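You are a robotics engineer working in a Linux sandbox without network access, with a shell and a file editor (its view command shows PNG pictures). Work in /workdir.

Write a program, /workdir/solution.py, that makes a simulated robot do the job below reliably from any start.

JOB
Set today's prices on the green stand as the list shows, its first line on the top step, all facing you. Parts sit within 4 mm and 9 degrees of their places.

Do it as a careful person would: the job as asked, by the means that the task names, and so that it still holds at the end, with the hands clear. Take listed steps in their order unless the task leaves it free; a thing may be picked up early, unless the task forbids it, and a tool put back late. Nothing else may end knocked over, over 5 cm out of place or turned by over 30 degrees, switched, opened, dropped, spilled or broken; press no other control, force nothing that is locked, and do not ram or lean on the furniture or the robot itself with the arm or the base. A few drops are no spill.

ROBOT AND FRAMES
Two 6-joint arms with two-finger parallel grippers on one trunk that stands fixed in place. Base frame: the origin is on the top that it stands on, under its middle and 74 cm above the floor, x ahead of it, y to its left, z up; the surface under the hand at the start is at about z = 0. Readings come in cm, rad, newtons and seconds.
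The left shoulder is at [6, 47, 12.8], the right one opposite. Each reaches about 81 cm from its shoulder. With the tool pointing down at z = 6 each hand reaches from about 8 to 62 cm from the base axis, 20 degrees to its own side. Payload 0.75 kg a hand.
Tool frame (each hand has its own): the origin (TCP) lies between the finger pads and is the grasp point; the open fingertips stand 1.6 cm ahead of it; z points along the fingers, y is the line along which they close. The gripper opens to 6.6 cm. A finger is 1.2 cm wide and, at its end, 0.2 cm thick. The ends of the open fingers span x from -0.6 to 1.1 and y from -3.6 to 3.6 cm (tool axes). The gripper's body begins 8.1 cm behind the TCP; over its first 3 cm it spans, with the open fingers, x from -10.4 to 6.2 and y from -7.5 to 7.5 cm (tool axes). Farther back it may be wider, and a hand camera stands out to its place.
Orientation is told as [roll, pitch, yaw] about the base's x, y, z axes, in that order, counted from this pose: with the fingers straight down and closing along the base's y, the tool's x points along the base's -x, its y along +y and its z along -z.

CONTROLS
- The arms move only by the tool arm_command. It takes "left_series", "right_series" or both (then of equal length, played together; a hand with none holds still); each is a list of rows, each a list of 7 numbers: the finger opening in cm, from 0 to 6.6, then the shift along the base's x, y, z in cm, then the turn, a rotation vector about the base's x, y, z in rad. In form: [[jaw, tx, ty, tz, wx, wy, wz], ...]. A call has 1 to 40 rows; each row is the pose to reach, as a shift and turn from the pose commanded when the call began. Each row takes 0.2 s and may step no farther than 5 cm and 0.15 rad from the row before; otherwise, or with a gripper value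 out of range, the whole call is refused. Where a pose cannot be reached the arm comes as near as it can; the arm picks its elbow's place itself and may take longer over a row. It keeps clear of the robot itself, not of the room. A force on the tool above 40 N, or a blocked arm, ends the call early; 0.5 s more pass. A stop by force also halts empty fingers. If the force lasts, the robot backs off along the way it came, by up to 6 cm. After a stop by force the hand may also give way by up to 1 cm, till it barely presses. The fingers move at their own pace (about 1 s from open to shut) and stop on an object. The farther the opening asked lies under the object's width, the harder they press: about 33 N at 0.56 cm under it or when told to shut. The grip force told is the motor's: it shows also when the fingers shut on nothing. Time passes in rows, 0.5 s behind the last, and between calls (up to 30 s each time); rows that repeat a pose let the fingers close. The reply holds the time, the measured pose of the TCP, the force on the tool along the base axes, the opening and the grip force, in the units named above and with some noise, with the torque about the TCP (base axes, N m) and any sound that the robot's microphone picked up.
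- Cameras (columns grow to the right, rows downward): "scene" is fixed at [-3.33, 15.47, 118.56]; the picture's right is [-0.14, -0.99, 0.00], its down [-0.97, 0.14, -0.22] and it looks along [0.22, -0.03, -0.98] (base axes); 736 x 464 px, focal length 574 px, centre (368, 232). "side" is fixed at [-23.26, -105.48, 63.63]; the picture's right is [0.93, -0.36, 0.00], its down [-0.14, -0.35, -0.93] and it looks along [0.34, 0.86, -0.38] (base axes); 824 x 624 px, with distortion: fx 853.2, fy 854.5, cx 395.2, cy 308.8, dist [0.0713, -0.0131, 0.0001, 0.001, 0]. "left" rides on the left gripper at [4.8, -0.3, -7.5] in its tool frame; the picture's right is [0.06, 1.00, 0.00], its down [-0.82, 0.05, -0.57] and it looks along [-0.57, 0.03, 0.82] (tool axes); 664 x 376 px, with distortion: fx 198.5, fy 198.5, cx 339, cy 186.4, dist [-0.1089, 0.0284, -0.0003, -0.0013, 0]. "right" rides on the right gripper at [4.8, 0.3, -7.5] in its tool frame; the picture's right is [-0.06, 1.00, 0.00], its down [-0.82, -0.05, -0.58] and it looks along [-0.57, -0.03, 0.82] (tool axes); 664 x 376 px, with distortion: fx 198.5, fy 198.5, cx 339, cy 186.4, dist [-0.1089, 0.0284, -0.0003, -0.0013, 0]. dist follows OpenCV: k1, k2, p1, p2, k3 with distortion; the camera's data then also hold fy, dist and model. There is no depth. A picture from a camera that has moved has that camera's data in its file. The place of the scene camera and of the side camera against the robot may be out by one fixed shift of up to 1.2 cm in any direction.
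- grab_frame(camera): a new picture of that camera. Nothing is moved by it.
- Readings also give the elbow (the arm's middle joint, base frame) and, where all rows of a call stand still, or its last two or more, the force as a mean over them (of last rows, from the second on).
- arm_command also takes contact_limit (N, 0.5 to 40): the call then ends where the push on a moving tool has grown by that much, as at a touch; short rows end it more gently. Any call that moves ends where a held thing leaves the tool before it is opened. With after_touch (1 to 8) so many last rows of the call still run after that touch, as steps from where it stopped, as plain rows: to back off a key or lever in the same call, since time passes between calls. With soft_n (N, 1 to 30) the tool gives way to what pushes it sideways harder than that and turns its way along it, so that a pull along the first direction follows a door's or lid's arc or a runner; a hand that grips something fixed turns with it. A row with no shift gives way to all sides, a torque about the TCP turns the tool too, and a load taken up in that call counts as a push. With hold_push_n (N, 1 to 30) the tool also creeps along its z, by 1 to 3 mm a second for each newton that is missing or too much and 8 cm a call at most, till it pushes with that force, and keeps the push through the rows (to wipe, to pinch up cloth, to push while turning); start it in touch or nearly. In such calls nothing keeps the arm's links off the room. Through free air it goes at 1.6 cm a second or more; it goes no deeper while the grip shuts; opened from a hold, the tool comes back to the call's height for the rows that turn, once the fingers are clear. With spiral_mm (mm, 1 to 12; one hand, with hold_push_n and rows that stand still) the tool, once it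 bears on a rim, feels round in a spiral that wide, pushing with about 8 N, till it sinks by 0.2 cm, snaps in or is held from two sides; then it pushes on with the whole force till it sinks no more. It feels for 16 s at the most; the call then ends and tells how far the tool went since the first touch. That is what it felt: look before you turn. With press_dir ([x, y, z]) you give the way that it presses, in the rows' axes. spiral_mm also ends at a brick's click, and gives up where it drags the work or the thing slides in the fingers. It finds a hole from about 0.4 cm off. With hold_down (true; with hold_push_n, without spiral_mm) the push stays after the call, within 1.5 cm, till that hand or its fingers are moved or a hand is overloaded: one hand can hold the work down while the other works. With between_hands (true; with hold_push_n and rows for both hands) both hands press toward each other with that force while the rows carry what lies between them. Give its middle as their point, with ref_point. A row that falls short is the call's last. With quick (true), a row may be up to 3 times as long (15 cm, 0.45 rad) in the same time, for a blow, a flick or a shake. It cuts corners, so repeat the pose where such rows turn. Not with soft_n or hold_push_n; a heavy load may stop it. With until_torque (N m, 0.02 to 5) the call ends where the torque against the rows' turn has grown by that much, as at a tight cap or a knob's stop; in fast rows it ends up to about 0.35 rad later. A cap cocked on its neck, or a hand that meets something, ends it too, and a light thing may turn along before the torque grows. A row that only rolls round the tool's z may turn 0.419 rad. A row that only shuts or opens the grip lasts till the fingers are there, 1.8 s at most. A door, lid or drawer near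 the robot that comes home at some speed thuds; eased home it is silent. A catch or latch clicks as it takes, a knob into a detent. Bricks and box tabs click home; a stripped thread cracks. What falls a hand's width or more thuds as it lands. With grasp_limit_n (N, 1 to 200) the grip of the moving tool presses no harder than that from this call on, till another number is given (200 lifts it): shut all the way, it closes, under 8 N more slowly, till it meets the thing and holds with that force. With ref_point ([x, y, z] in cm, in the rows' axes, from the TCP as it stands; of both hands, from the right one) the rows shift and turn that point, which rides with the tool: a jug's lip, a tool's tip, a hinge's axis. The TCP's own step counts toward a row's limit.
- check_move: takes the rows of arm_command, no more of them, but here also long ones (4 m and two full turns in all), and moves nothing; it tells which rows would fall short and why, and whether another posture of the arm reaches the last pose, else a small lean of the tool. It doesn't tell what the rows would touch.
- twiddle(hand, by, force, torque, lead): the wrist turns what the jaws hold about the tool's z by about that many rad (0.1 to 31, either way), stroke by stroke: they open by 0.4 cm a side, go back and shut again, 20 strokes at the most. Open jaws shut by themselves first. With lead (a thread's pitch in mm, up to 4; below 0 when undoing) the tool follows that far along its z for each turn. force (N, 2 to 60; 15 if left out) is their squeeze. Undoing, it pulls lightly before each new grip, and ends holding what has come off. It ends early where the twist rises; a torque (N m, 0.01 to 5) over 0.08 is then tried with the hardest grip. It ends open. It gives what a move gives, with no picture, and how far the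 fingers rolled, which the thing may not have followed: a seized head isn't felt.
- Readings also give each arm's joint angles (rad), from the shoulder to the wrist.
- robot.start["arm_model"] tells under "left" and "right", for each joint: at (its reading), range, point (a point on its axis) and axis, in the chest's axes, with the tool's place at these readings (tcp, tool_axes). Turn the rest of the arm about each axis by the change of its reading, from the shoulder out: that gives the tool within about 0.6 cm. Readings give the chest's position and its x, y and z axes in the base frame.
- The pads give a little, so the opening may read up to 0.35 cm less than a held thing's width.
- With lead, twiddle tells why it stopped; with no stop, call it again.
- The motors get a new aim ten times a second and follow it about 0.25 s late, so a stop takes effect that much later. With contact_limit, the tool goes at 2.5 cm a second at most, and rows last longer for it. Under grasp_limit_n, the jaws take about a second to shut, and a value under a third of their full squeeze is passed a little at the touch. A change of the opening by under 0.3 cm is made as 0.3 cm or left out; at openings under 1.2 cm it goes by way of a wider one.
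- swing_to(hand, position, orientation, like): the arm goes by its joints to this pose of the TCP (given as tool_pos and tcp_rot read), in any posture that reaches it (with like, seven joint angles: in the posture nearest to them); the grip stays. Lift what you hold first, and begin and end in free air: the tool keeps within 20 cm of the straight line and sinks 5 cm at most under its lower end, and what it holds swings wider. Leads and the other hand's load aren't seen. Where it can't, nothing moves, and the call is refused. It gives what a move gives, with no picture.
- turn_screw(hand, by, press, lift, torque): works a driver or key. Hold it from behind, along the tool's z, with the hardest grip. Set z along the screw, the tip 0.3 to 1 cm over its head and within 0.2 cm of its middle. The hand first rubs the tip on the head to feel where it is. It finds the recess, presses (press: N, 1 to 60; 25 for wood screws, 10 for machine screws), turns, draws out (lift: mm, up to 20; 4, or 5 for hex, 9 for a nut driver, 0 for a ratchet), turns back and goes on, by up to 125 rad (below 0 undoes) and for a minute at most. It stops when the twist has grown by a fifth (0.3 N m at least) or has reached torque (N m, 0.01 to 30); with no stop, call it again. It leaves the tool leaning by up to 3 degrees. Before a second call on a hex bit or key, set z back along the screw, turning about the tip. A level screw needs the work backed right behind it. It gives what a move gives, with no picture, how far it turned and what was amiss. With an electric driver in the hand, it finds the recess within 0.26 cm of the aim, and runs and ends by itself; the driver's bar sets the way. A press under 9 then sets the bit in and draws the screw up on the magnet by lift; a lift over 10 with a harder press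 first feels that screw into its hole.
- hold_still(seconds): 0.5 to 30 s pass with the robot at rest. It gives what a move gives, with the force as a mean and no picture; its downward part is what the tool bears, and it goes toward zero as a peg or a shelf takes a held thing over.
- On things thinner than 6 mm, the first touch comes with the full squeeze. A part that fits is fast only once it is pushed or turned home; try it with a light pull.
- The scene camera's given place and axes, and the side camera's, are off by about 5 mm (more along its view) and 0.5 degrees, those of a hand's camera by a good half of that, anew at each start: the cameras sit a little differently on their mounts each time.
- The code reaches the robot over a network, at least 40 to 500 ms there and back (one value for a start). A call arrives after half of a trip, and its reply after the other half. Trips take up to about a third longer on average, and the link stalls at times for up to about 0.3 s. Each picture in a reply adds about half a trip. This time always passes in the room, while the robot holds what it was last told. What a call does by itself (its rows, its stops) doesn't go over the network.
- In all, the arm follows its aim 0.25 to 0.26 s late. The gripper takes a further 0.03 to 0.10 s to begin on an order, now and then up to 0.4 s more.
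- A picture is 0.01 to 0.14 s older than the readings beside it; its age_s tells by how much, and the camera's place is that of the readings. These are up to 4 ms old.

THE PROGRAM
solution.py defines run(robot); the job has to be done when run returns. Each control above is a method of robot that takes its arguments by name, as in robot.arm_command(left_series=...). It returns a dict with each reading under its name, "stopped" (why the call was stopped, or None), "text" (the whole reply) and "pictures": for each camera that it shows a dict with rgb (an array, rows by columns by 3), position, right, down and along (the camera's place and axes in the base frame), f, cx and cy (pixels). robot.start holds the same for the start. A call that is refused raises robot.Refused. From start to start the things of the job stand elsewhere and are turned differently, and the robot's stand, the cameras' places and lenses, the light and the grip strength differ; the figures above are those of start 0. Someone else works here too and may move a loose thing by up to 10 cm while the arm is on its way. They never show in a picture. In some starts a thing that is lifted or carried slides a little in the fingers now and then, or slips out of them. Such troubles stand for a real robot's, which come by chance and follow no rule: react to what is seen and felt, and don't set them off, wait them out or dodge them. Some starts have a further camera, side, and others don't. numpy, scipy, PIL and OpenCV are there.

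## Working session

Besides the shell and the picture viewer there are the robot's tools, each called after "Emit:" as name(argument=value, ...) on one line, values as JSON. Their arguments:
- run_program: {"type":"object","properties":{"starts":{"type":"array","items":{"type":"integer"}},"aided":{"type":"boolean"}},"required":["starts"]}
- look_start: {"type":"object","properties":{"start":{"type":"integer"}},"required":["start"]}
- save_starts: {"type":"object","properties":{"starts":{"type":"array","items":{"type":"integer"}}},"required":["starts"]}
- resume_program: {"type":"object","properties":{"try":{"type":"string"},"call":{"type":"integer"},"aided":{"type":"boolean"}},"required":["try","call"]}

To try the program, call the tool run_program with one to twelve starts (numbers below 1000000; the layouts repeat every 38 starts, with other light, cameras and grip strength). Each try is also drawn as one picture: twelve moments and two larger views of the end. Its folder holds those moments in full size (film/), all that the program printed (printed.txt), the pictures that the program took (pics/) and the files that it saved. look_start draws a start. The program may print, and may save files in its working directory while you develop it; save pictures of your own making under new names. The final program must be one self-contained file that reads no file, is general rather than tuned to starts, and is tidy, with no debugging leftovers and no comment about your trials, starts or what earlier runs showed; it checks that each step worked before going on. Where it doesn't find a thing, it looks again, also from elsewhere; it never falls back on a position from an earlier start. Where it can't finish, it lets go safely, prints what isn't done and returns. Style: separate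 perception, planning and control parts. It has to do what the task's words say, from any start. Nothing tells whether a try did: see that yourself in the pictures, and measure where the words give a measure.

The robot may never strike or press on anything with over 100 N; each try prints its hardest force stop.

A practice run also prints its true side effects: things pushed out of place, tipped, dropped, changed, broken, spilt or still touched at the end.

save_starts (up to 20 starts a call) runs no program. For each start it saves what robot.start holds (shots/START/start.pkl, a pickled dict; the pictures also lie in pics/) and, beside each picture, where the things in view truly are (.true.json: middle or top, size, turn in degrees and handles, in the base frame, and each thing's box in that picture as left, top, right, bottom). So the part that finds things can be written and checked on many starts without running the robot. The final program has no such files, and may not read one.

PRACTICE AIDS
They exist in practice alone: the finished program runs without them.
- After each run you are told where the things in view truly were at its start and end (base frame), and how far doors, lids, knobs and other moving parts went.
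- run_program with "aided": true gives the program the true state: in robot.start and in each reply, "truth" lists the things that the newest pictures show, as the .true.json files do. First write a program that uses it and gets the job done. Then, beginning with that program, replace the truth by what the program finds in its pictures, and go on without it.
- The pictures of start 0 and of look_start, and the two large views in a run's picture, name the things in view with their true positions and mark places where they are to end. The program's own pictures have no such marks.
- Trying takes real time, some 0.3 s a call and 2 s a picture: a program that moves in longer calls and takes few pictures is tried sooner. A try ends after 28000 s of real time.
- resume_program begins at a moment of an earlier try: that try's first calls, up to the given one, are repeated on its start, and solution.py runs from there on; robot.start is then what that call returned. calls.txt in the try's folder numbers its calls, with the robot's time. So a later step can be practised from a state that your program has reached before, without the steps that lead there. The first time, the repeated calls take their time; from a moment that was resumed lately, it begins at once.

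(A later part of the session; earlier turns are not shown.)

```bash
cd /workdir && cat src/h_hand.py src/i_job.py src/z_dev.py
```

```text
# =============================================================================
# Control: one hand, steered by its camera
# =============================================================================

GRASP_TOLERANCE = np.array([0.15, 0.3, 0.25, 0.035, 0.025, 0.025])
ENTRY_TOLERANCE = np.array([0.07, 0.07, 0.2, 0.025, 0.025, 0.025])
SEARCH_PATTERN = ((0, 0), (0, 0), (0, 0.2), (0, -0.2), (0.18, 0), (-0.18, 0), (0, 0.4), (0, -0.4))


class Hand:
    """An arm with its camera. Its poses are true ones: the readings, corrected by what was seen."""

    def __init__(self, robot, side):
        self.robot, self.side = robot, side
        self.arm = Arm(robot, side)
        self.stated_mount = self.mount = None
        self.errors, self.sight = [], None
        self.piece = self.hold = self.first_hold = None

    def picture(self):
        return View(self.robot.grab_frame(camera=self.side)["pictures"][self.side])

    def calibrate(self):
        """Find where the camera sits against the fingertips."""
        for shift in ([0, 0, 0], [-3, 4, 0], [0, 8, 3]):
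            if any(shift):
                self.arm.travel([pose(np.multiply(shift, [1, OUTWARD[self.side], 1])) @ rest_pose(self.side)])
            view = self.picture()
            self.stated_mount = inverse(self.arm.reading) @ view.pose
            fit = fit_model(view, FingerOutline(self.arm.opening), inverse(self.stated_mount), np.zeros(3),
                            [0.4, 0.4, 0.4, 0.005, 0.005, 0.005], 20)
            dev("calib", side=self.side, share=fit.share, off=difference(self.stated_mount @ fit.placed, np.eye(4)))  # DEV
            if fit.share > 0.7:
                self.mount = inverse(fit.placed)
                return
        raise Trouble(f"the {self.side} camera does not show its fingers clearly")

    def error_near(self, tool):
        """The reading's error as last seen near this pose, and how near that was."""
        if not self.errors:
            return np.zeros(6), np.inf
        apart = [np.linalg.norm(difference(tool, seen) * [1, 1, 1, 20, 20, 20]) for seen, _ in self.errors]
        best = np.argmin(apart + 0.02 * np.arange(len(apart), 0, -1))
        return self.errors[best][1], apart[best]

    def tool(self):
        return displaced(self.arm.reading, self.error_near(self.arm.reading)[0])

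    def travel(self, waypoints, pace=3.0):
        self.arm.travel([displaced(goal, -self.error_near(goal)[0]) for goal in waypoints], pace)

    def park(self):
        here = self.tool()
        if np.linalg.norm(difference(rest_pose(self.side), here)) > 5:
            self.travel([raised(here, max(20 - here[2, 3], 0)), rest_pose(self.side)], 4.5)

    def hide_fingers(self, view):
        view.hidden[:] = 0
        for sign, hull in itertools.product((-1, 1), FINGER_HULLS):
            opening = max(self.arm.opening, PIECE_THICKNESS)
            view.hide(transform(inverse(self.mount), finger_points(hull, opening, sign)), 2)

    def look(self, fixture):
        """Take a picture and find the tool's pose against a fixture, and a held piece's in the tool."""
        if self.sight and self.sight[0] is self.arm.reading and self.sight[1] is fixture:
            return self.sight[2:]
        model = fixture.model()
        for wide in (False, True):
            view = self.picture()
            self.hide_fingers(view)
            if self.piece:
                view.hide(transform(inverse(self.mount) @ self.hold, self.piece.corners()), 3)
            reading = view.pose @ inverse(self.stated_mount)
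            error, apart = self.error_near(reading)
            expected = displaced(reading, error)
            span = 56 if wide or apart > 25 else 24 if apart > 4 else 8
            fit = fit_model(view, model, inverse(expected @ self.mount) @ fixture.pose,
                            transform(inverse(fixture.pose), expected[:3, 3]),
                            np.array([1, 1, 1, 0.06, 0.06, 0.06]) * span / 24, span)
            tool = fixture.pose @ inverse(self.mount @ fit.placed)
            dev("look", side=self.side, name=fixture.name, model=model, fit=fit, tool=tool, jump=difference(tool, expected), error=difference(tool, reading), mount=self.mount, opening=self.arm.opening, span=span)  # DEV
            if fit.count >= 60 and fit.share >= 0.45:
                break
        else:
            raise Trouble(f"the {self.side} camera does not find the {fixture.name}")
        self.errors.append((reading, difference(tool, reading)))
        view.pose = tool @ self.mount
        self.hide_fingers(view)
        if self.piece:
            self.watch_piece(view, tool, fixture)
        self.sight = (self.arm.reading, fixture, tool, view)
        return tool, view

    def holds(self):
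        return abs(self.arm.opening - PIECE_THICKNESS + 0.1) < 0.25

    def watch_piece(self, view, tool, fixture):
        """Find how the piece lies in the fingers: as it was taken, as it was last seen, or slid."""
        if not self.holds():
            raise Trouble(f"the piece has left the {self.side} hand")
        for hold in (self.first_hold, self.hold):
            found, slid = find_piece(view, self.piece, tool @ hold, OUTWARD[self.side], fixture, (0.1, 0.025))
            if found is not None and not slid:
                break
        if found is not None:
            self.hold = inverse(tool) @ found

    def error(self, fixture, goal):
        """Look how far the tool, or the foot of the piece that it holds, is from a pose."""
        tool, _ = self.look(fixture)
        dev("steer", error=difference(goal, tool @ self.hold if self.piece else tool), at=tool @ self.hold if self.piece else tool, held=bool(self.piece))  # DEV
        return difference(goal, tool @ self.hold if self.piece else tool)

    def nudge(self, step, tolerance, **options):
        self.arm.nudge(np.array(step, float), self.hold[:3, 3] if self.piece else np.zeros(3), tolerance, **options)

    def steer(self, fixture, goal, tolerance, tries):
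        """Bring the tool, or the foot of the piece that it holds, to a pose."""
        for attempt in range(tries):
            error = self.error(fixture, goal)
            if np.all(np.abs(error) < tolerance * (1 + 0.15 * attempt)):
                return
            self.nudge(error, tolerance)
        raise Trouble(f"the {self.side} hand does not get to its place at the {fixture.name}")

    def pick(self, slot, lean, fixtures):
        """Take the piece out of a slot."""
        grasp = slot.seat() @ grasp_pose(self.side, slot.piece, lean)
        self.arm.jaw = AJAR
        here = self.tool()
        height = skyline(fixtures, here[:3, 3], grasp[:3, 3], 6.0) + 2 + CLEARANCE
        self.travel([raised(here, max(height - here[2, 3], 0)), raised(grasp, height - grasp[2, 3])], 4.5)
        self.steer(slot.fixture, raised(grasp, 3.4), 2 * GRASP_TOLERANCE, 6)
        self.steer(slot.fixture, grasp, GRASP_TOLERANCE, 7)
        self.arm.grip(0.0, 4)
        dev("gripped", opening=self.arm.opening)  # DEV
        if not self.holds():
            raise Trouble(f"the fingers did not close on the piece in {slot}")
        tool, _ = self.look(slot.fixture)
        self.hold = self.first_hold = inverse(tool) @ slot.seat()
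        self.piece, slot.piece = slot.piece, None
        self.nudge([0, 0, slot.depth + 1, 0, 0, 0], GRASP_TOLERANCE)

    def place(self, slot, fixtures):
        """Carry the held piece to a slot, seat it there and let go."""
        seat, here = slot.seat(), self.tool() @ self.hold
        height = carrying_height(fixtures, self.piece, here[:3, 3], seat[:3, 3])
        self.travel([raised(foot, height - foot[2, 3]) @ inverse(self.hold) for foot in (here, seat)])
        tolerance = ENTRY_TOLERANCE * [1, 1, 1, 1, 1, TILE_WIDTH / self.piece.width]
        self.steer(slot.fixture, raised(seat, height - seat[2, 3]), np.array([0.6, 0.4, 2, 0.05, 0.06, 0.06]), 5)
        self.steer(slot.fixture, raised(seat, slot.depth + 1.6), 4 * tolerance, 6)
        if not any(self.enter(slot, offset, tolerance) for offset in SEARCH_PATTERN):
            raise Trouble(f"the piece does not go into {slot}")
        self.arm.grip(AJAR)
        slot.piece, slot.trust, self.piece = self.piece, 0.0, None
        self.nudge([0, 0, 3.5, 0, 0, 0], GRASP_TOLERANCE, pace=1.0)

    def enter(self, slot, offset, tolerance):
        """Lower the piece into a slot by small, light steps. Where it is blocked, lift it and give False."""
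        goal, blocked, aim = slot.seat() @ pose([*offset, 0]), 0, np.inf
        for attempt in range(16):
            error = self.error(slot.fixture, goal)
            over = -error[2] - slot.depth
            dev("force", force=self.arm.force, over=over, aim=aim)  # DEV
            if error[2] > -0.3:
                return True
            blocked += aim < 0 and over > aim + 0.3
            if blocked > 2:
                break
            lined_up = np.all(np.delete(np.abs(error) < tolerance * (1.4 + 0.08 * attempt), 2))
            if over < -0.45:
                aim = -slot.depth - 0.2 * blocked
            elif lined_up and over < 0.55:
                aim = over - 0.55 - 0.15 * blocked
            else:
                aim = min(max(0.45 * over, 0.2), over + 0.15)
            error[2] = aim - over
            self.nudge(error, tolerance, pace=0.4, free=aim > 0.1)
        self.nudge([0, 0, 0.6 - over, 0, 0, 0], tolerance, free=False)
        return False

    def sees_seated(self, slot):
        """Whether the piece under the hand sits in its slot."""
        _, view = self.look(slot.fixture)
        found, _ = find_piece(view, slot.piece, slot.seat(), OUTWARD[self.side], slot.fixture, (0.2, 0.05))
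        return found is not None and np.all(np.abs(transform(inverse(slot.seat()) @ found, PIECE_PIVOT) - PIECE_PIVOT) < 0.4)


# =============================================================================
# The job
# =============================================================================

RACK_VIEWS = ((-7, -8, 19), (-5, -6, 23), (-7.5, -8.5, 13), (-1, -6, 17), (4, 3, 22))
LIST_VIEWS = ((22, 40, 0.0), (28, 38, 0.0), (22, 34, 0.45), (22, 34, -0.45), (24, 16, 0.0))


class Job:
    """What is known about the table, and the steps of the job."""

    def __init__(self, robot):
        self.robot = robot
        self.hands = {side: Hand(robot, side) for side in OUTWARD}
        self.stand, self.racks = make_stand(), {side: make_rack(side) for side in OUTWARD}
        self.fixtures = [self.stand, *self.racks.values()]
        self.lines = None
        for rack in self.racks.values():
            for slot in rack.slots:
                slot.piece, slot.trust = Piece(slot.width), float(slot.width == TILE_WIDTH)

    def fixed_views(self):
        """New pictures from the cameras that stand still, each taken when it is asked for."""
        for camera in ("scene", "side"):
            if camera in self.robot.start["pictures"]:
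                yield View(self.robot.grab_frame(camera=camera)["pictures"][camera])

    def use(self, side):
        """A hand, with the other one out of its way."""
        for other, hand in self.hands.items():
            if other != side:
                hand.park()
        return self.hands[side]

    def find_fixtures(self):
        missing = list(self.fixtures)
        for shift in ([0, 0, 0], [-6, 6, 4]):
            for side, hand in self.hands.items():
                hand.arm.travel([pose(np.multiply(shift, [1, OUTWARD[side], 1])) @ rest_pose(side)], 4.5)
            for view in self.fixed_views():
                for fixture in list(missing):
                    found, share = find_fixture(view, fixture)
                    dev("fixture", name=fixture.name, share=share, at=None if found is None else found[:3, 3])  # DEV
                    if share > 0.55:
                        fixture.pose = found
                        missing.remove(fixture)
                if not missing:
                    return
        raise Trouble(f"the {missing[0].name} is not to be seen")

    def survey_rack(self, side):
        """Read the tiles and the cards in a rack, from as many places as that takes."""
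        hand, rack = self.use(side), self.racks[side]
        front = rack.slots[0].mouth[0]
        unread = list(rack.slots)
        for x, y, z in ((-front, 1.5, 26), *RACK_VIEWS):
            try:
                hand.travel([rack.pose @ pose([front + x, y * OUTWARD[side], z], working_axes(side))], 4.5)
                _, view = hand.look(rack)
            except Trouble as trouble:
                dev("trouble", text=str(trouble))  # DEV
                continue
            for slot in list(unread):
                if read_slot(view, slot):
                    unread.remove(slot)
            dev("rack", seen=str([None if s.piece is None else (s.piece.digit, round(float(s.piece.legibility), 2)) if s.width == 4 else round(hue(s.piece.colour)) for s in rack.slots]))  # DEV
            if not unread:
                break

    def list_views(self):
        yield from self.fixed_views()
        for side, (x, y, yaw) in itertools.product(OUTWARD, LIST_VIEWS):
            axes = turn([0, 0, yaw * OUTWARD[side]]) @ turn([0, -0.82, 0]) @ DOWN
            try:
                self.use(side).travel([pose([x, y * OUTWARD[side], 38], axes)], 4.5)
            except Trouble:
                continue
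            yield self.hands[side].picture()

    def read_prices(self):
        self.lines = next(filter(None, map(read_list, self.list_views())), None)
        if self.lines is None:
            raise Trouble("the price list cannot be read")

    def move(self, side, source, target):
        hand = self.use(side)
        lean = choose_lean(hand.arm.chain, side, source.piece, target)
        dev("move", side=side, src=(source.row, source.column), dst=(target.row, target.column), lean=np.degrees(lean), seat=target.seat(), stand=self.stand.pose)  # DEV
        try:
            hand.pick(source, lean, self.fixtures)
            hand.place(target, self.fixtures)
            dev("seated", ok=hand.sees_seated(target))
        except Trouble as trouble:
            dev("trouble", text=str(trouble))  # DEV
            print(trouble)
            hand.picture(); list(self.fixed_views())
            if hand.piece and hand.holds():
                hand.place(source, self.fixtures)
            hand.piece = None
            hand.arm.grip(AJAR)
            hand.park()
            list(self.fixed_views())

    def do(self):
        self.find_fixtures()
        for hand in self.hands.values():
            hand.calibrate()
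        for side in ("right", "left"):
            self.survey_rack(side)
        self.read_prices()
        chains = {side: hand.arm.chain for side, hand in self.hands.items()}
        for move in plan_moves(self.lines, self.stand, self.racks, chains):
            self.move(*move)
        self.use(None) if 0 else [hand.park() for hand in self.hands.values()]
        next(self.fixed_views())


def run(robot):
    Job(robot).do()

import pickle as _pk, traceback as _tb, time as _tm
_LOG = []
def dev(kind, **data):
    for k, v in list(data.items()):
        if isinstance(v, Model): data[k] = {a: getattr(v, a) for a in ("low", "high", "top", "side", "trust") if hasattr(v, a)}
        elif isinstance(v, (Fit, Piece)): data[k] = {a: b for a, b in vars(v).items() if a != "obs"}
    _LOG.append((kind, data))
class _Proxy:
    def __init__(s, r): s.r = r; s.start = r.start; s.Refused = r.Refused
    def __getattr__(s, name):
        def call(**k):
            r = getattr(s.r, name)(**k)
            c = dict(r); c["pictures"] = {n: {a: b for a, b in p.items() if a != "rgb"} for n, p in r.get("pictures", {}).items()}
            _LOG.append((name, dict(args=k, reply=c))); return r
        return call
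_run = run
def run(robot):
    t = _tm.process_time()
    _LOG.append(("start", dict(reply={k: v for k, v in robot.start.items() if k != "pictures"})))
    try: _run(_Proxy(robot))
    except Exception: print(_tb.format_exc()[-900:])
    _pk.dump(_LOG, open("log.pkl", "wb")); print("cpu", round(_tm.process_time() - t))
```

```bash
cd /workdir && cat t25.py; echo ------; cat mkheld.py; echo ------; cat rep.py; echo -----; cat lg.py; echo -----; cat mv.py; echo ----; cat sl.py; echo ----; cat devlib.py; ls runs
```

```text
from lg import *
D=pickle.load(open('v/held.pkl','rb'));rng=np.random.default_rng(0);mode=sys.argv[1];ALL=[];t0=time.time();n=0
for m in D:
    hold=m['mount']@m['H'];nn=np.sign(hold[1,0])*np.array([0,1.,0]);pv=transform(hold,Slide.PIVOT)
    H=inverse(m['mount'])@pose(pv*[1,0,1],turn(np.cross(hold[:3,0],nn))@hold[:3,:3])@pose(-Slide.PIVOT)
    s=np.zeros(3)
    if mode=='sink': s=np.array([0,rng.uniform(.3,.8),0])
    if mode=='turn': s=np.array([rng.uniform(-.2,.2),rng.uniform(0,.5),rng.choice([-1,1])*rng.uniform(.05,.14)])
    S=Slide(m['piece'],H@pose(Slide.PIVOT+[0,*s[:2]],turn([s[2],0,0]))@pose(-Slide.PIVOT),OUTWARD[m['side']]);rows=[]
    if mode=='real': S.observe(getview(dict(pic=m['ref'][1])),False)
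    for i,pic,cam,fx,t in m['frames']:
        v=getview(dict(pic=pic));eye=(inverse(fx.pose)@cam)[:3,3];M=fx.model();o=OUTWARD[m['side']]
        sight=transform(inverse(fx.pose)@cam@S.placed(),[[0,o*(m['piece'].width/2+d),0] for d in (0,.5)])-eye
        dist,col,box=M.cast(eye,unit(sight));foot=not np.any(np.isfinite(dist)&((M.high-M.low)[box,2]>5.9)&((M.high-M.low)[box,0]<1))
        S.expect();c=S.observe(v,foot);P=cam@S.placed();n+=1
        rows.append([*(transform(P,[0,0,3])-t['centre'])[1:],np.degrees(S.step[2]+s[2]),c,foot])
    rows=np.array(rows)
    if len(rows)<3: continue
    ALL.append(rows[-1])
    if abs(rows[2:,:2]).max()>.2 or abs(rows[2:,2]).max()>2.5: print(m['key'],s,' '.join('(%.2f %.2f %.0f c%d%d)'%tuple(r) for r in rows[:7]))
print(np.mean(ALL,0),np.std(ALL,0),(time.time()-t0)/n)
------
"""collect pictures of held pieces with grasp-time hold and truth -> v/held.pkl (no pixels)"""
from lg import *
COL={'left':[None,(230,100,25),(200,30,25)],'right':[None,(70,160,35),(80,30,110),(220,170,20)]}
out=[]
for r in sys.argv[1:]:
 for d in sorted(glob.glob(f'/workdir/runs/{r}*')):
  L=load(os.path.basename(d))
  if 'truth' not in L[0][1]['reply']: continue
  sh=[t for t in L[0][1]['reply']['truth'] if t['name']=='tomato card'][0]['centre'][1]-38.5
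  FX={'green stand':make_stand(),'left rack':make_rack('left'),'right rack':make_rack('right')}
  for f,p in zip(FX.values(),([24,5+sh,0],[21,33.5+sh,0],[23.6,-23.5+sh,0])): f.pose=pose(p)
  for s in OUTWARD:
    for sl in FX[s+' rack'].slots: sl.piece=Piece(4) if sl.width==4 else COL[s][sl.row] and Piece(8,COL[s][sl.row])
  state=0;pc=None
  for i,(k,e) in enumerate(L):
    if k=='move':
        if pc: t=FX['green stand'].slots[4*mv['dst'][0]+mv['dst'][1]];t.piece=pc;t.trust=0
        mv=e;state=0;pc=None
    if k=='gripped': state=1
    if k=='grab_frame': tr=e['reply'].get('truth',[])
    if k=='look' and state and .2<e['opening']<.7:
        cam=FX[e['name']].pose@inverse(e['fit']['placed'])
        if state==1:
            if e['name']=='green stand': state=0;continue
            sl=FX[e['name']].slots[3*mv['src'][0]+mv['src'][1]];pc,sl.piece=sl.piece or pc,None
            H=inverse(cam)@sl.seat();state=2;cur=dict(key=f"{os.path.basename(d)}:{i} {e['side'][0]}{mv['dst'][0]}{mv['dst'][1]} L{mv['lean']:.0f}",H=H,piece=pc,side=e['side'],mount=e['mount'],frames=[],ref=(i,e['pic'],cam,copy.deepcopy(FX[e['name']])))
            if mv['src']!=(3,2): out.append(cur)
            continue
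        P=cam@H;c=transform(P,[0,0,3]);t=min(tr,key=lambda t:np.linalg.norm(np.array(t.get('centre',[0,0,0]))-c))
        if e['name']=='green stand' and t['foot_top_z'][0]<2.05+2.2*mv['dst'][0] or abs(t['tilt']-np.degrees(np.arccos(P[2,2])))>4: state=0;continue
        cur['frames'].append((i,e['pic'],cam,copy.deepcopy(FX[e['name']]),t))
pickle.dump(out,open('v/held.pkl','wb'));print(len(out),sum(len(o['frames']) for o in out))
------
"""summary of a run"""
from lg import *
for r in sys.argv[1:]:
  for d in sorted(glob.glob(f'/workdir/runs/{r}*')):
    if not os.path.exists(d+'/log.pkl'): print(d,'no log');continue
    L=load(os.path.basename(d));print('==',os.path.basename(d),len(L),[e['reply']['time_s'] for k,e in L if k=='arm_command'][-1])
    out=[];n=0
    for i,(k,e) in enumerate(L):
        if k=='move': out.append([f"{i}:{e['side'][0]}{e['src'][0]}{e['src'][1]}>{e['dst'][0]}{e['dst'][1]}",0,''])
        if k=='look' and out: out[-1][1]+=1
        if k=='held' and e['slid'] and out: out[-1][2]+='s' if e['foot'] else 'n'
        if k=='held' and not e['corners'] and out: out[-1][2]+='0'
        if k=='seated' and not e['ok']: out[-1][2]+=' UNSEATED'
        if k=='trouble' or k=='arm_command' and line(k,e): print(i,k,line(k,e))
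    print(' '.join('%s/%d%s'%tuple(o) for o in out))
-----
"""usage: lg.py RUN [from to kinds]  -> prints log;  lg.py RUN pic i j k -> v/a.png overlays for log entries"""
from devlib import *
def load(run):
    d=glob.glob(f'/workdir/runs/*{run}')[0];L=pickle.load(open(d+'/log.pkl','rb'))
    files=[f for f in sorted(glob.glob(d+'/pics/*.png'),key=lambda f:int(os.path.basename(f).split('_')[0])) if not os.path.basename(f).startswith('000')]
    n=0;cur=None
    for k,e in L:
        if k=='grab_frame':
            cur=dict(e['reply']['pictures'][e['args']['camera']]);cur['file']=files[n] if n<len(files) else None;n+=1
        e['pic']=cur
    return L
def getview(e):
    p=dict(e['pic']);p['rgb']=cv2.imread(p['file'])[...,::-1];return View(p)
def getmodel(e,sp=.4):
    m=e['model'];return Model(list(zip(m['low'],m['high'],m['top'],m['side'],m['trust'])),sp)
def getfit(e): f=e['fit'];return Fit(f['placed'],f['chosen'],f['matched'],f['covariance'])
def f6(v): return '[%5.2f %5.2f %5.2f |%5.1f %5.1f %5.1f]'%(*v[:3],*np.degrees(v[3:]))
def mi(v): return ' '.join('%d'%round(x*1000) for x in v)
def line(k,e):
    if k=='look': return f"{e['side'][0]} {e['name'][:7]} n{e['fit']['count']} {e['fit']['share']:.2f} jump{f6(e['jump'])} sp{e['span']}"
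    if k=='held': return f"n{e['fit']['count']} {e['fit']['share']:.2f} jump{f6(e['jump'])} c{e.get('corners')}{' SLID' if e.get('slid') else ''}{'' if e.get('foot') else ' nofoot'}"
    if k=='steer': return f6(e['error'])
    if k=='nudge': return f"w {mi(e['wanted'])} | m {mi(e['moved'])} | s {mi(e['slack'])} | p {mi(e['play'])}"
    if k=='arm_command': return e['reply']['stopped'] or ([l for l in e['reply']['text'].split('\n') if 'sound' in l or 'heard' in l] or None)
    if k in('grab_frame','start'): return None
    return ' '.join(f'{a}={np.round(b,2) if isinstance(b,(float,np.ndarray)) else b}' for a,b in e.items() if a!='pic' and np.ndim(b)<2 and not isinstance(b,dict))
if __name__=='__main__':
    L=load(sys.argv[1]);a=sys.argv[2:]
    if a and a[0] in('pic','zoom','raw'):
        ims=[]
        for i in map(int,a[1:]):
            k,e=L[i];v=getview(e);s=2 if a[0]=='pic' else 4
            im=draw(v,getmodel(e,.2 if k=='held' else .4),getfit(e),s) if 'fit' in e and a[0]!='raw' else draw(v,None,Fit(None),s)
            ims.append(im[:480,340:1000] if s==2 else im[0:1080,1140:1560])
        cv2.imwrite('/workdir/v/a.png',mont(ims,min(3,len(ims)),660,480) if s==2 else mont(ims,len(ims),280,720))
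    else:
        for i,(k,e) in list(enumerate(L))[int(a[0]) if a else 0:int(a[1]) if len(a)>1 else None]:
            if len(a)>2 and k not in a[2:]: continue
            t=line(k,e)
            if t: print(i,k,t)
-----
"""mv.py RUN index [n]: estimate vs truth through one move"""
from lg import *
L=load(sys.argv[1]);i0=int(sys.argv[2]);mv=L[i0][1];YS=[13.5,5.5,-.1,-5.3]
sh=[t for t in L[0][1]['reply']['truth'] if t['name']=='tomato card'][0]['centre'][1]-38.5
r,c=mv['dst'];T=np.array([16.2+5.2*r,YS[c]+sh,3.4+2.2*r]);n=0;lo,hi=(int(sys.argv[3]),int(sys.argv[4])) if len(sys.argv)>3 else (0,999)
for i in range(i0+1,len(L)):
    k,e=L[i]
    if k=='move': break
    if k=='arm_command': F=e['reply'][mv['side']+'_wrist_force'];op=e['reply'][mv['side']+'_gripper_width']
    if k=='grab_frame': tr=e['reply'].get('truth',[])
    if k=='look': lk=e
    if k in('trouble','seated'): print(i,k,line(k,e))
    if k=='held' and L[i+1][0]!='held':
        n+=1
        if not lo<=n<=hi: continue
        P=inverse(mv['seat'])@e['at'];est=transform(P,[0,0,3])-[0,0,3]
        t=min(tr,key=lambda t:np.linalg.norm(np.array(t.get('centre',[0,0,0]))-T-est));d=np.array(t['centre'])-T
        print(i,'%.2f'%lk['fit']['share'],'est %.2f %.2f %.2f r %.0f %.0f %.0f'%(*est,*np.degrees(turn_vector(P[:3,:3]))),'| %.1f %.1f %.1f t%d y%d |'%(*d,t['tilt'],t['yaw']+90),'c%d'%e['corners']+'S'*e['slid']+'n'*(not e['foot']),'F %d %d %d'%tuple(F),op)
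----
"""true centre of the held piece minus the one predicted from the grasp-time hold"""
from lg import *
for r in sys.argv[1:]:
 for d in sorted(glob.glob(f'/workdir/runs/{r}*')):
  L=load(os.path.basename(d));print('==',os.path.basename(d));allv=[]
  sh=[t for t in L[0][1]['reply']['truth'] if t['name']=='tomato card'][0]['centre'][1]-38.5
  TR={'green stand':pose([24,5+sh,0]),'left rack':pose([21,33.5+sh,0]),'right rack':pose([23.6,-23.5+sh,0])};R={};state=0
  for i,(k,e) in enumerate(L):
    if k=='move': mv=e;key=f"{i}:{e['side'][0]}{e['dst'][0]}{e['dst'][1]} L{e['lean']:.0f}";state=0
    if k=='gripped': state=1
    if k=='grab_frame': tr=e['reply'].get('truth',[])
    if k=='look' and state and .2<e['opening']<.7:
        cam=TR[e['name']]@inverse(e['fit']['placed'])
        if state==1:
            if e['name']=='green stand': state=0;continue
            H=inverse(cam)@TR[e['name']]@pose(make_rack(mv['side']).slots[3*mv['src'][0]+mv['src'][1]].floor);state=2;R[key]=[];continue
        P=cam@H;c=transform(P,[0,0,3]);t=min(tr,key=lambda t:np.linalg.norm(np.array(t.get('centre',[0,0,0]))-c))
        R[key].append((*(t['centre']-c),t['tilt']-np.degrees(np.arccos(P[2,2]))))
  for k,v in R.items():
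    v=np.array(v)[:7]
    if len(v)==0: continue
    if abs(v[:,:3]).max()>.3: print(k,' '.join('(%.1f %.1f %.1f %.0f)'%tuple(x) for x in v))
    else: allv.append((k.split(':')[1][0]=='l',*v[2:].mean(0)))
  a=np.array(allv)
  for s in (1,0): print('lr'[1-s],a[a[:,0]==s,1:].mean(0),a[a[:,0]==s,1:].std(0))
----
import glob,pickle,json,time,sys,os
for _f in sorted(glob.glob('/workdir/src/[a-y]_*.py')): exec(compile(open(_f).read(),_f,'exec'))
from mont import mont
np.set_printoptions(precision=2,suppress=True,linewidth=170)
def draw(view,model,fit,s=2,im=None,g=.7):
    if im is None: im=cv2.resize((255*(view.rgb[...,::-1]/255)**g).astype(np.uint8),None,fx=s,fy=s,interpolation=cv2.INTER_CUBIC)
    if len(fit.chosen):
      px,_=model.outline(view,fit.placed,fit.chosen)
      for q,m in zip(px,fit.matched): cv2.circle(im,tuple(np.round((q+.5)*s-.5).astype(int)),1,(255,255,0) if m else (0,0,255),-1)
    return im
def shot(i):
    s=pickle.load(open(f'/workdir/shots/{i}/start.pkl','rb'))
    return s,[t for t in json.load(open(f'/workdir/shots/{i}/pics/000_scene.true.json'))['things'] if t['name']=='tomato card'][0]['centre'][1]-38.5
SHOTS=sorted(int(x) for x in os.listdir('/workdir/shots'))
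def dev(*a,**k): pass
003_start0
004_start1
004_start31
005_start0
006_start0
007_start1
007_start20
007_start24
007_start31
008_start1
009_start1
```

View /workdir/start0/pics/000_side.png

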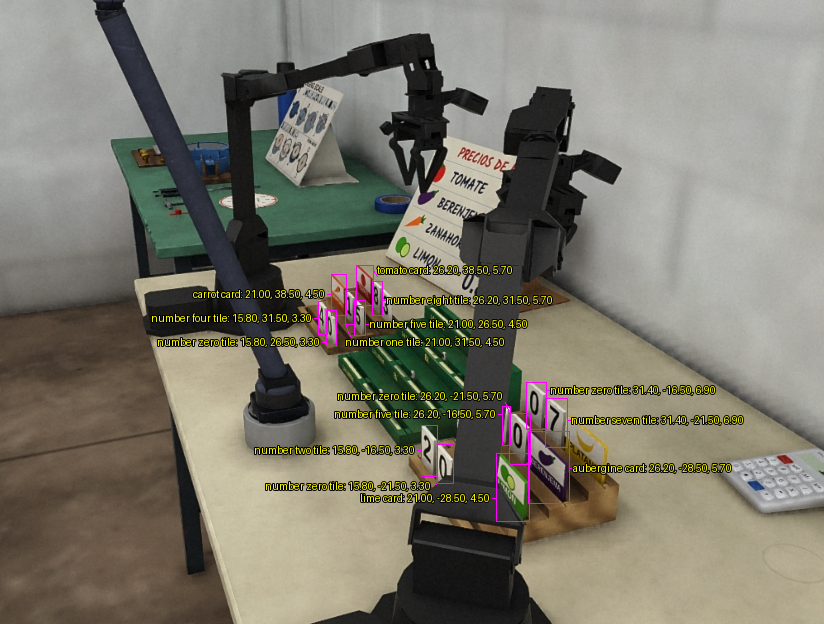

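```bash
cd /workdir && cat t26.py; for r in 1 31 20 24; do echo == $r; python lg.py 007_start$r 0 80 rim rack calib list fixture; done; cat runs/008_start1/printed.txt | head -30
```

```text
from lg import *
L=load('007_start20');ims=[]
for i in (8,11,13):
    e=L[i][1];v=getview(e);r=[x for k,x in L[:i] if k=='arm_command'][-1]['reply'];s=e['side']
    R=pose(r[s+'_tool_pos'],Rotation.from_euler('xyz',r[s+'_tcp_rot']).as_matrix()@DOWN);M=FingerOutline(6.6)
    f=fit_model(v,M,inverse(inverse(R)@v.pose),np.zeros(3),[0.4, 0.4, 0.4, 0.005, 0.005, 0.005],20);ims.append(draw(v,M,f,1,g=.6))
for i in (36,40,44):
    e=L[i][1];ims.append(draw(getview(e),getmodel(e),getfit(e),1,g=.6))
cv2.imwrite('v/a.png',mont(ims,2,664,376))
== 1
4 fixture name=green stand share=0.98 at=[24.17 10.15  0.  ]
5 fixture name=left rack share=0.89 at=[20.81 38.78  0.  ]
6 fixture name=right rack share=0.99 at=[ 23.89 -18.44   0.  ]
8 calib side=left share=1.0 off=[-0.32 -0.14  0.47  0.   -0.    0.  ]
10 calib side=right share=1.0 off=[-0.51 -0.48  0.16  0.   -0.   -0.  ]
14 rim colour=[181.17 140.51  97.87] apart=0.04
15 rim colour=[ 85.24 148.88  49.66] apart=0.97
16 rim colour=[70.4  34.66 80.56] apart=0.96
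17 rim colour=[228.05 184.34  42.76] apart=0.67
18 rack seen=[(None, 0.0), (None, 0.0), None, (None, 0.0), (None, 0.0), 98, (None, 0.0), (None, 0.0), 287, (0, 0.89), (7, 0.92), 46]
22 rack seen=[(2, 0.94), (0, 0.95), None, (1, 0.95), (6, 0.96), 98, (5, 0.95), (0, 0.95), 287, (0, 0.89), (7, 0.92), 46]
27 rim colour=[150.19 111.56  69.84] apart=0.04
28 rim colour=[209.51  97.36  44.19] apart=0.3
29 rim colour=[174.43  35.3   29.31] apart=1.15
30 rack seen=[(None, 0.0), (None, 0.0), None, (None, 0.0), (None, 0.0), None, (None, 0.0), (None, 0.0), 2]
34 rack seen=[(0, 0.93), (4, 0.94), None, (5, 0.95), (1, 0.96), None, (3, 0.95), (8, 0.96), 2]
36 list lines=[((1, 4, 0), 0.95, 287), ((0, 8, 0), 0.95, 99), ((1, 2, 5), 0.94, 2), ((0, 7, 5), 0.94, 21)]
== 31
4 fixture name=green stand share=0.96 at=[24.9  -5.86  0.  ]
5 fixture name=left rack share=0.99 at=[21.75 22.69  0.  ]
6 fixture name=right rack share=0.92 at=[ 24.5  -34.49   0.  ]
8 calib side=left share=0.97 off=[-0.06  0.23  0.35  0.    0.    0.  ]
10 calib side=right share=1.0 off=[-0.21 -0.05 -0.13 -0.    0.    0.  ]
14 rim colour=[195.36 167.36 116.63] apart=0.06
15 rim colour=[104.56 178.87  69.83] apart=0.89
16 rim colour=[84.07 48.23 98.13] apart=0.82
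17 rim colour=[240.76 204.47  45.33] apart=0.73
18 rack seen=[(None, 0.0), (None, 0.0), None, (None, 0.0), (None, 0.0), 101, (None, 0.0), (None, 0.0), 283, (0, 0.92), (7, 0.93), 49]
22 rack seen=[(2, 0.95), (0, 0.94), None, (1, 0.95), (6, 0.96), 101, (5, 0.95), (0, 0.96), 283, (0, 0.92), (7, 0.93), 49]
27 rim colour=[146.66 118.21  71.87] apart=0.07
28 rim colour=[187.77  93.75  41.84] apart=0.23
29 rim colour=[146.24  29.91  23.06] apart=1.1
30 rack seen=[(None, 0.0), (None, 0.0), None, (None, 0.0), (None, 0.0), None, (None, 0.0), (None, 0.0), 3]
34 rack seen=[(0, 0.95), (4, 0.95), None, (5, 0.96), (1, 0.95), None, (3, 0.95), (8, 0.95), 3]
36 list lines=[((0, 8, 0), 0.95, 102), ((0, 7, 5), 0.95, 22), ((1, 2, 5), 0.94, 2), ((1, 4, 0), 0.94, 284)]
== 20
4 fixture name=green stand share=0.95 at=[24.1   6.41  0.  ]
5 fixture name=left rack share=0.88 at=[20.89 34.72  0.  ]
6 fixture name=right rack share=0.9 at=[ 23.73 -21.74   0.  ]
8 calib side=left share=0.59 off=[-0.02  0.04  0.43 -0.   -0.    0.  ]
11 calib side=left share=0.72 off=[ 0.43 -0.35 -0.67  0.   -0.    0.  ]
13 calib side=right share=0.84 off=[ 0.23 -0.04 -0.59  0.    0.   -0.  ]
17 rim colour=[163.75 129.79  81.47] apart=0.04
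18 rim colour=[ 83.34 148.38  43.87] apart=1.03
19 rim colour=[70.98 35.7  74.63] apart=0.88
20 rim colour=[226.5  182.83  30.39] apart=0.93
21 rack seen=[(None, 0.0), (None, 0.0), None, (None, 0.0), (None, 0.0), 97, (None, 0.0), (None, 0.0), 294, (0, 0.91), (7, 0.92), 47]
25 rack seen=[(2, 0.94), (0, 0.95), None, (1, 0.95), (6, 0.96), 97, (5, 0.94), (0, 0.95), 294, (0, 0.91), (7, 0.92), 47]
30 rim colour=[185.86 148.79  91.56] apart=0.06
31 rim colour=[229.09 109.84  49.65] apart=0.28
32 rim colour=[186.45  49.08  39.24] apart=0.95
33 rack seen=[(None, 0.0), (None, 0.0), None, (None, 0.0), (None, 0.0), None, (None, 0.0), (None, 0.0), 4]
37 rack seen=[(0, 0.89), (None, 0.0), None, (5, 0.93), (None, 0.0), None, (3, 0.95), (None, 0.0), 4]
41 rack seen=[(0, 0.89), (None, 0.0), None, (5, 0.93), (1, 0.93), None, (3, 0.95), (8, 0.94), 4]
45 rack seen=[(0, 0.89), (None, 0.0), None, (5, 0.93), (1, 0.93), None, (3, 0.95), (8, 0.94), 4]
49 rack seen=[(0, 0.89), (None, 0.0), None, (5, 0.93), (1, 0.93), None, (3, 0.95), (8, 0.94), 4]
53 rack seen=[(0, 0.89), (None, 0.0), None, (5, 0.93), (1, 0.93), None, (3, 0.95), (8, 0.94), 4]
55 list lines=[((0, 7, 5), 0.95, 21), ((0, 8, 0), 0.95, 100), ((1, 2, 5), 0.95, 2), ((1, 4, 0), 0.94, 284)]
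== 24
4 fixture name=green stand share=0.91 at=[23.64  4.3  -0.  ]
5 fixture name=left rack share=0.92 at=[20.89 32.96 -0.  ]
6 fixture name=right rack share=0.95 at=[ 22.88 -24.33   0.  ]
8 calib side=left share=0.84 off=[ 0.17 -0.21 -0.37  0.   -0.    0.  ]
10 calib side=right share=1.0 off=[-0.17 -0.25 -0.17 -0.   -0.   -0.  ]
14 rim colour=[217.32 167.13 101.53] apart=0.04
15 rim colour=[112.11 180.25  54.48] apart=0.96
16 rim colour=[99.03 48.7  90.77] apart=0.85
17 rim colour=[251.16 219.65  59.78] apart=0.59
18 rack seen=[(None, 0.0), (None, 0.0), None, (None, 0.0), (None, 0.0), 93, (None, 0.0), (None, 0.0), 310, (0, 0.91), (7, 0.93), 50]
22 rack seen=[(2, 0.94), (0, 0.94), None, (1, 0.96), (6, 0.96), 93, (5, 0.96), (0, 0.96), 310, (0, 0.91), (7, 0.93), 50]
27 rim colour=[232.94 176.97 105.64] apart=0.03
28 rim colour=[253.47 145.69  65.45] apart=0.11
29 rim colour=[228.48  50.2   35.47] apart=1.06
30 rack seen=[(None, 0.0), (None, 0.0), None, (None, 0.0), (None, 0.0), None, (None, 0.0), (None, 0.0), 5]
34 rack seen=[(0, 0.94), (4, 0.95), None, (5, 0.96), (1, 0.95), None, (3, 0.96), (8, 0.95), 5]
36 list lines=[((0, 8, 0), 0.95, 95), ((0, 7, 5), 0.95, 30), ((1, 4, 0), 0.93, 309), ((1, 2, 5), 0.93, 5)]
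```

```bash
cd /workdir && python t26.py
```

```text
(no output)
```

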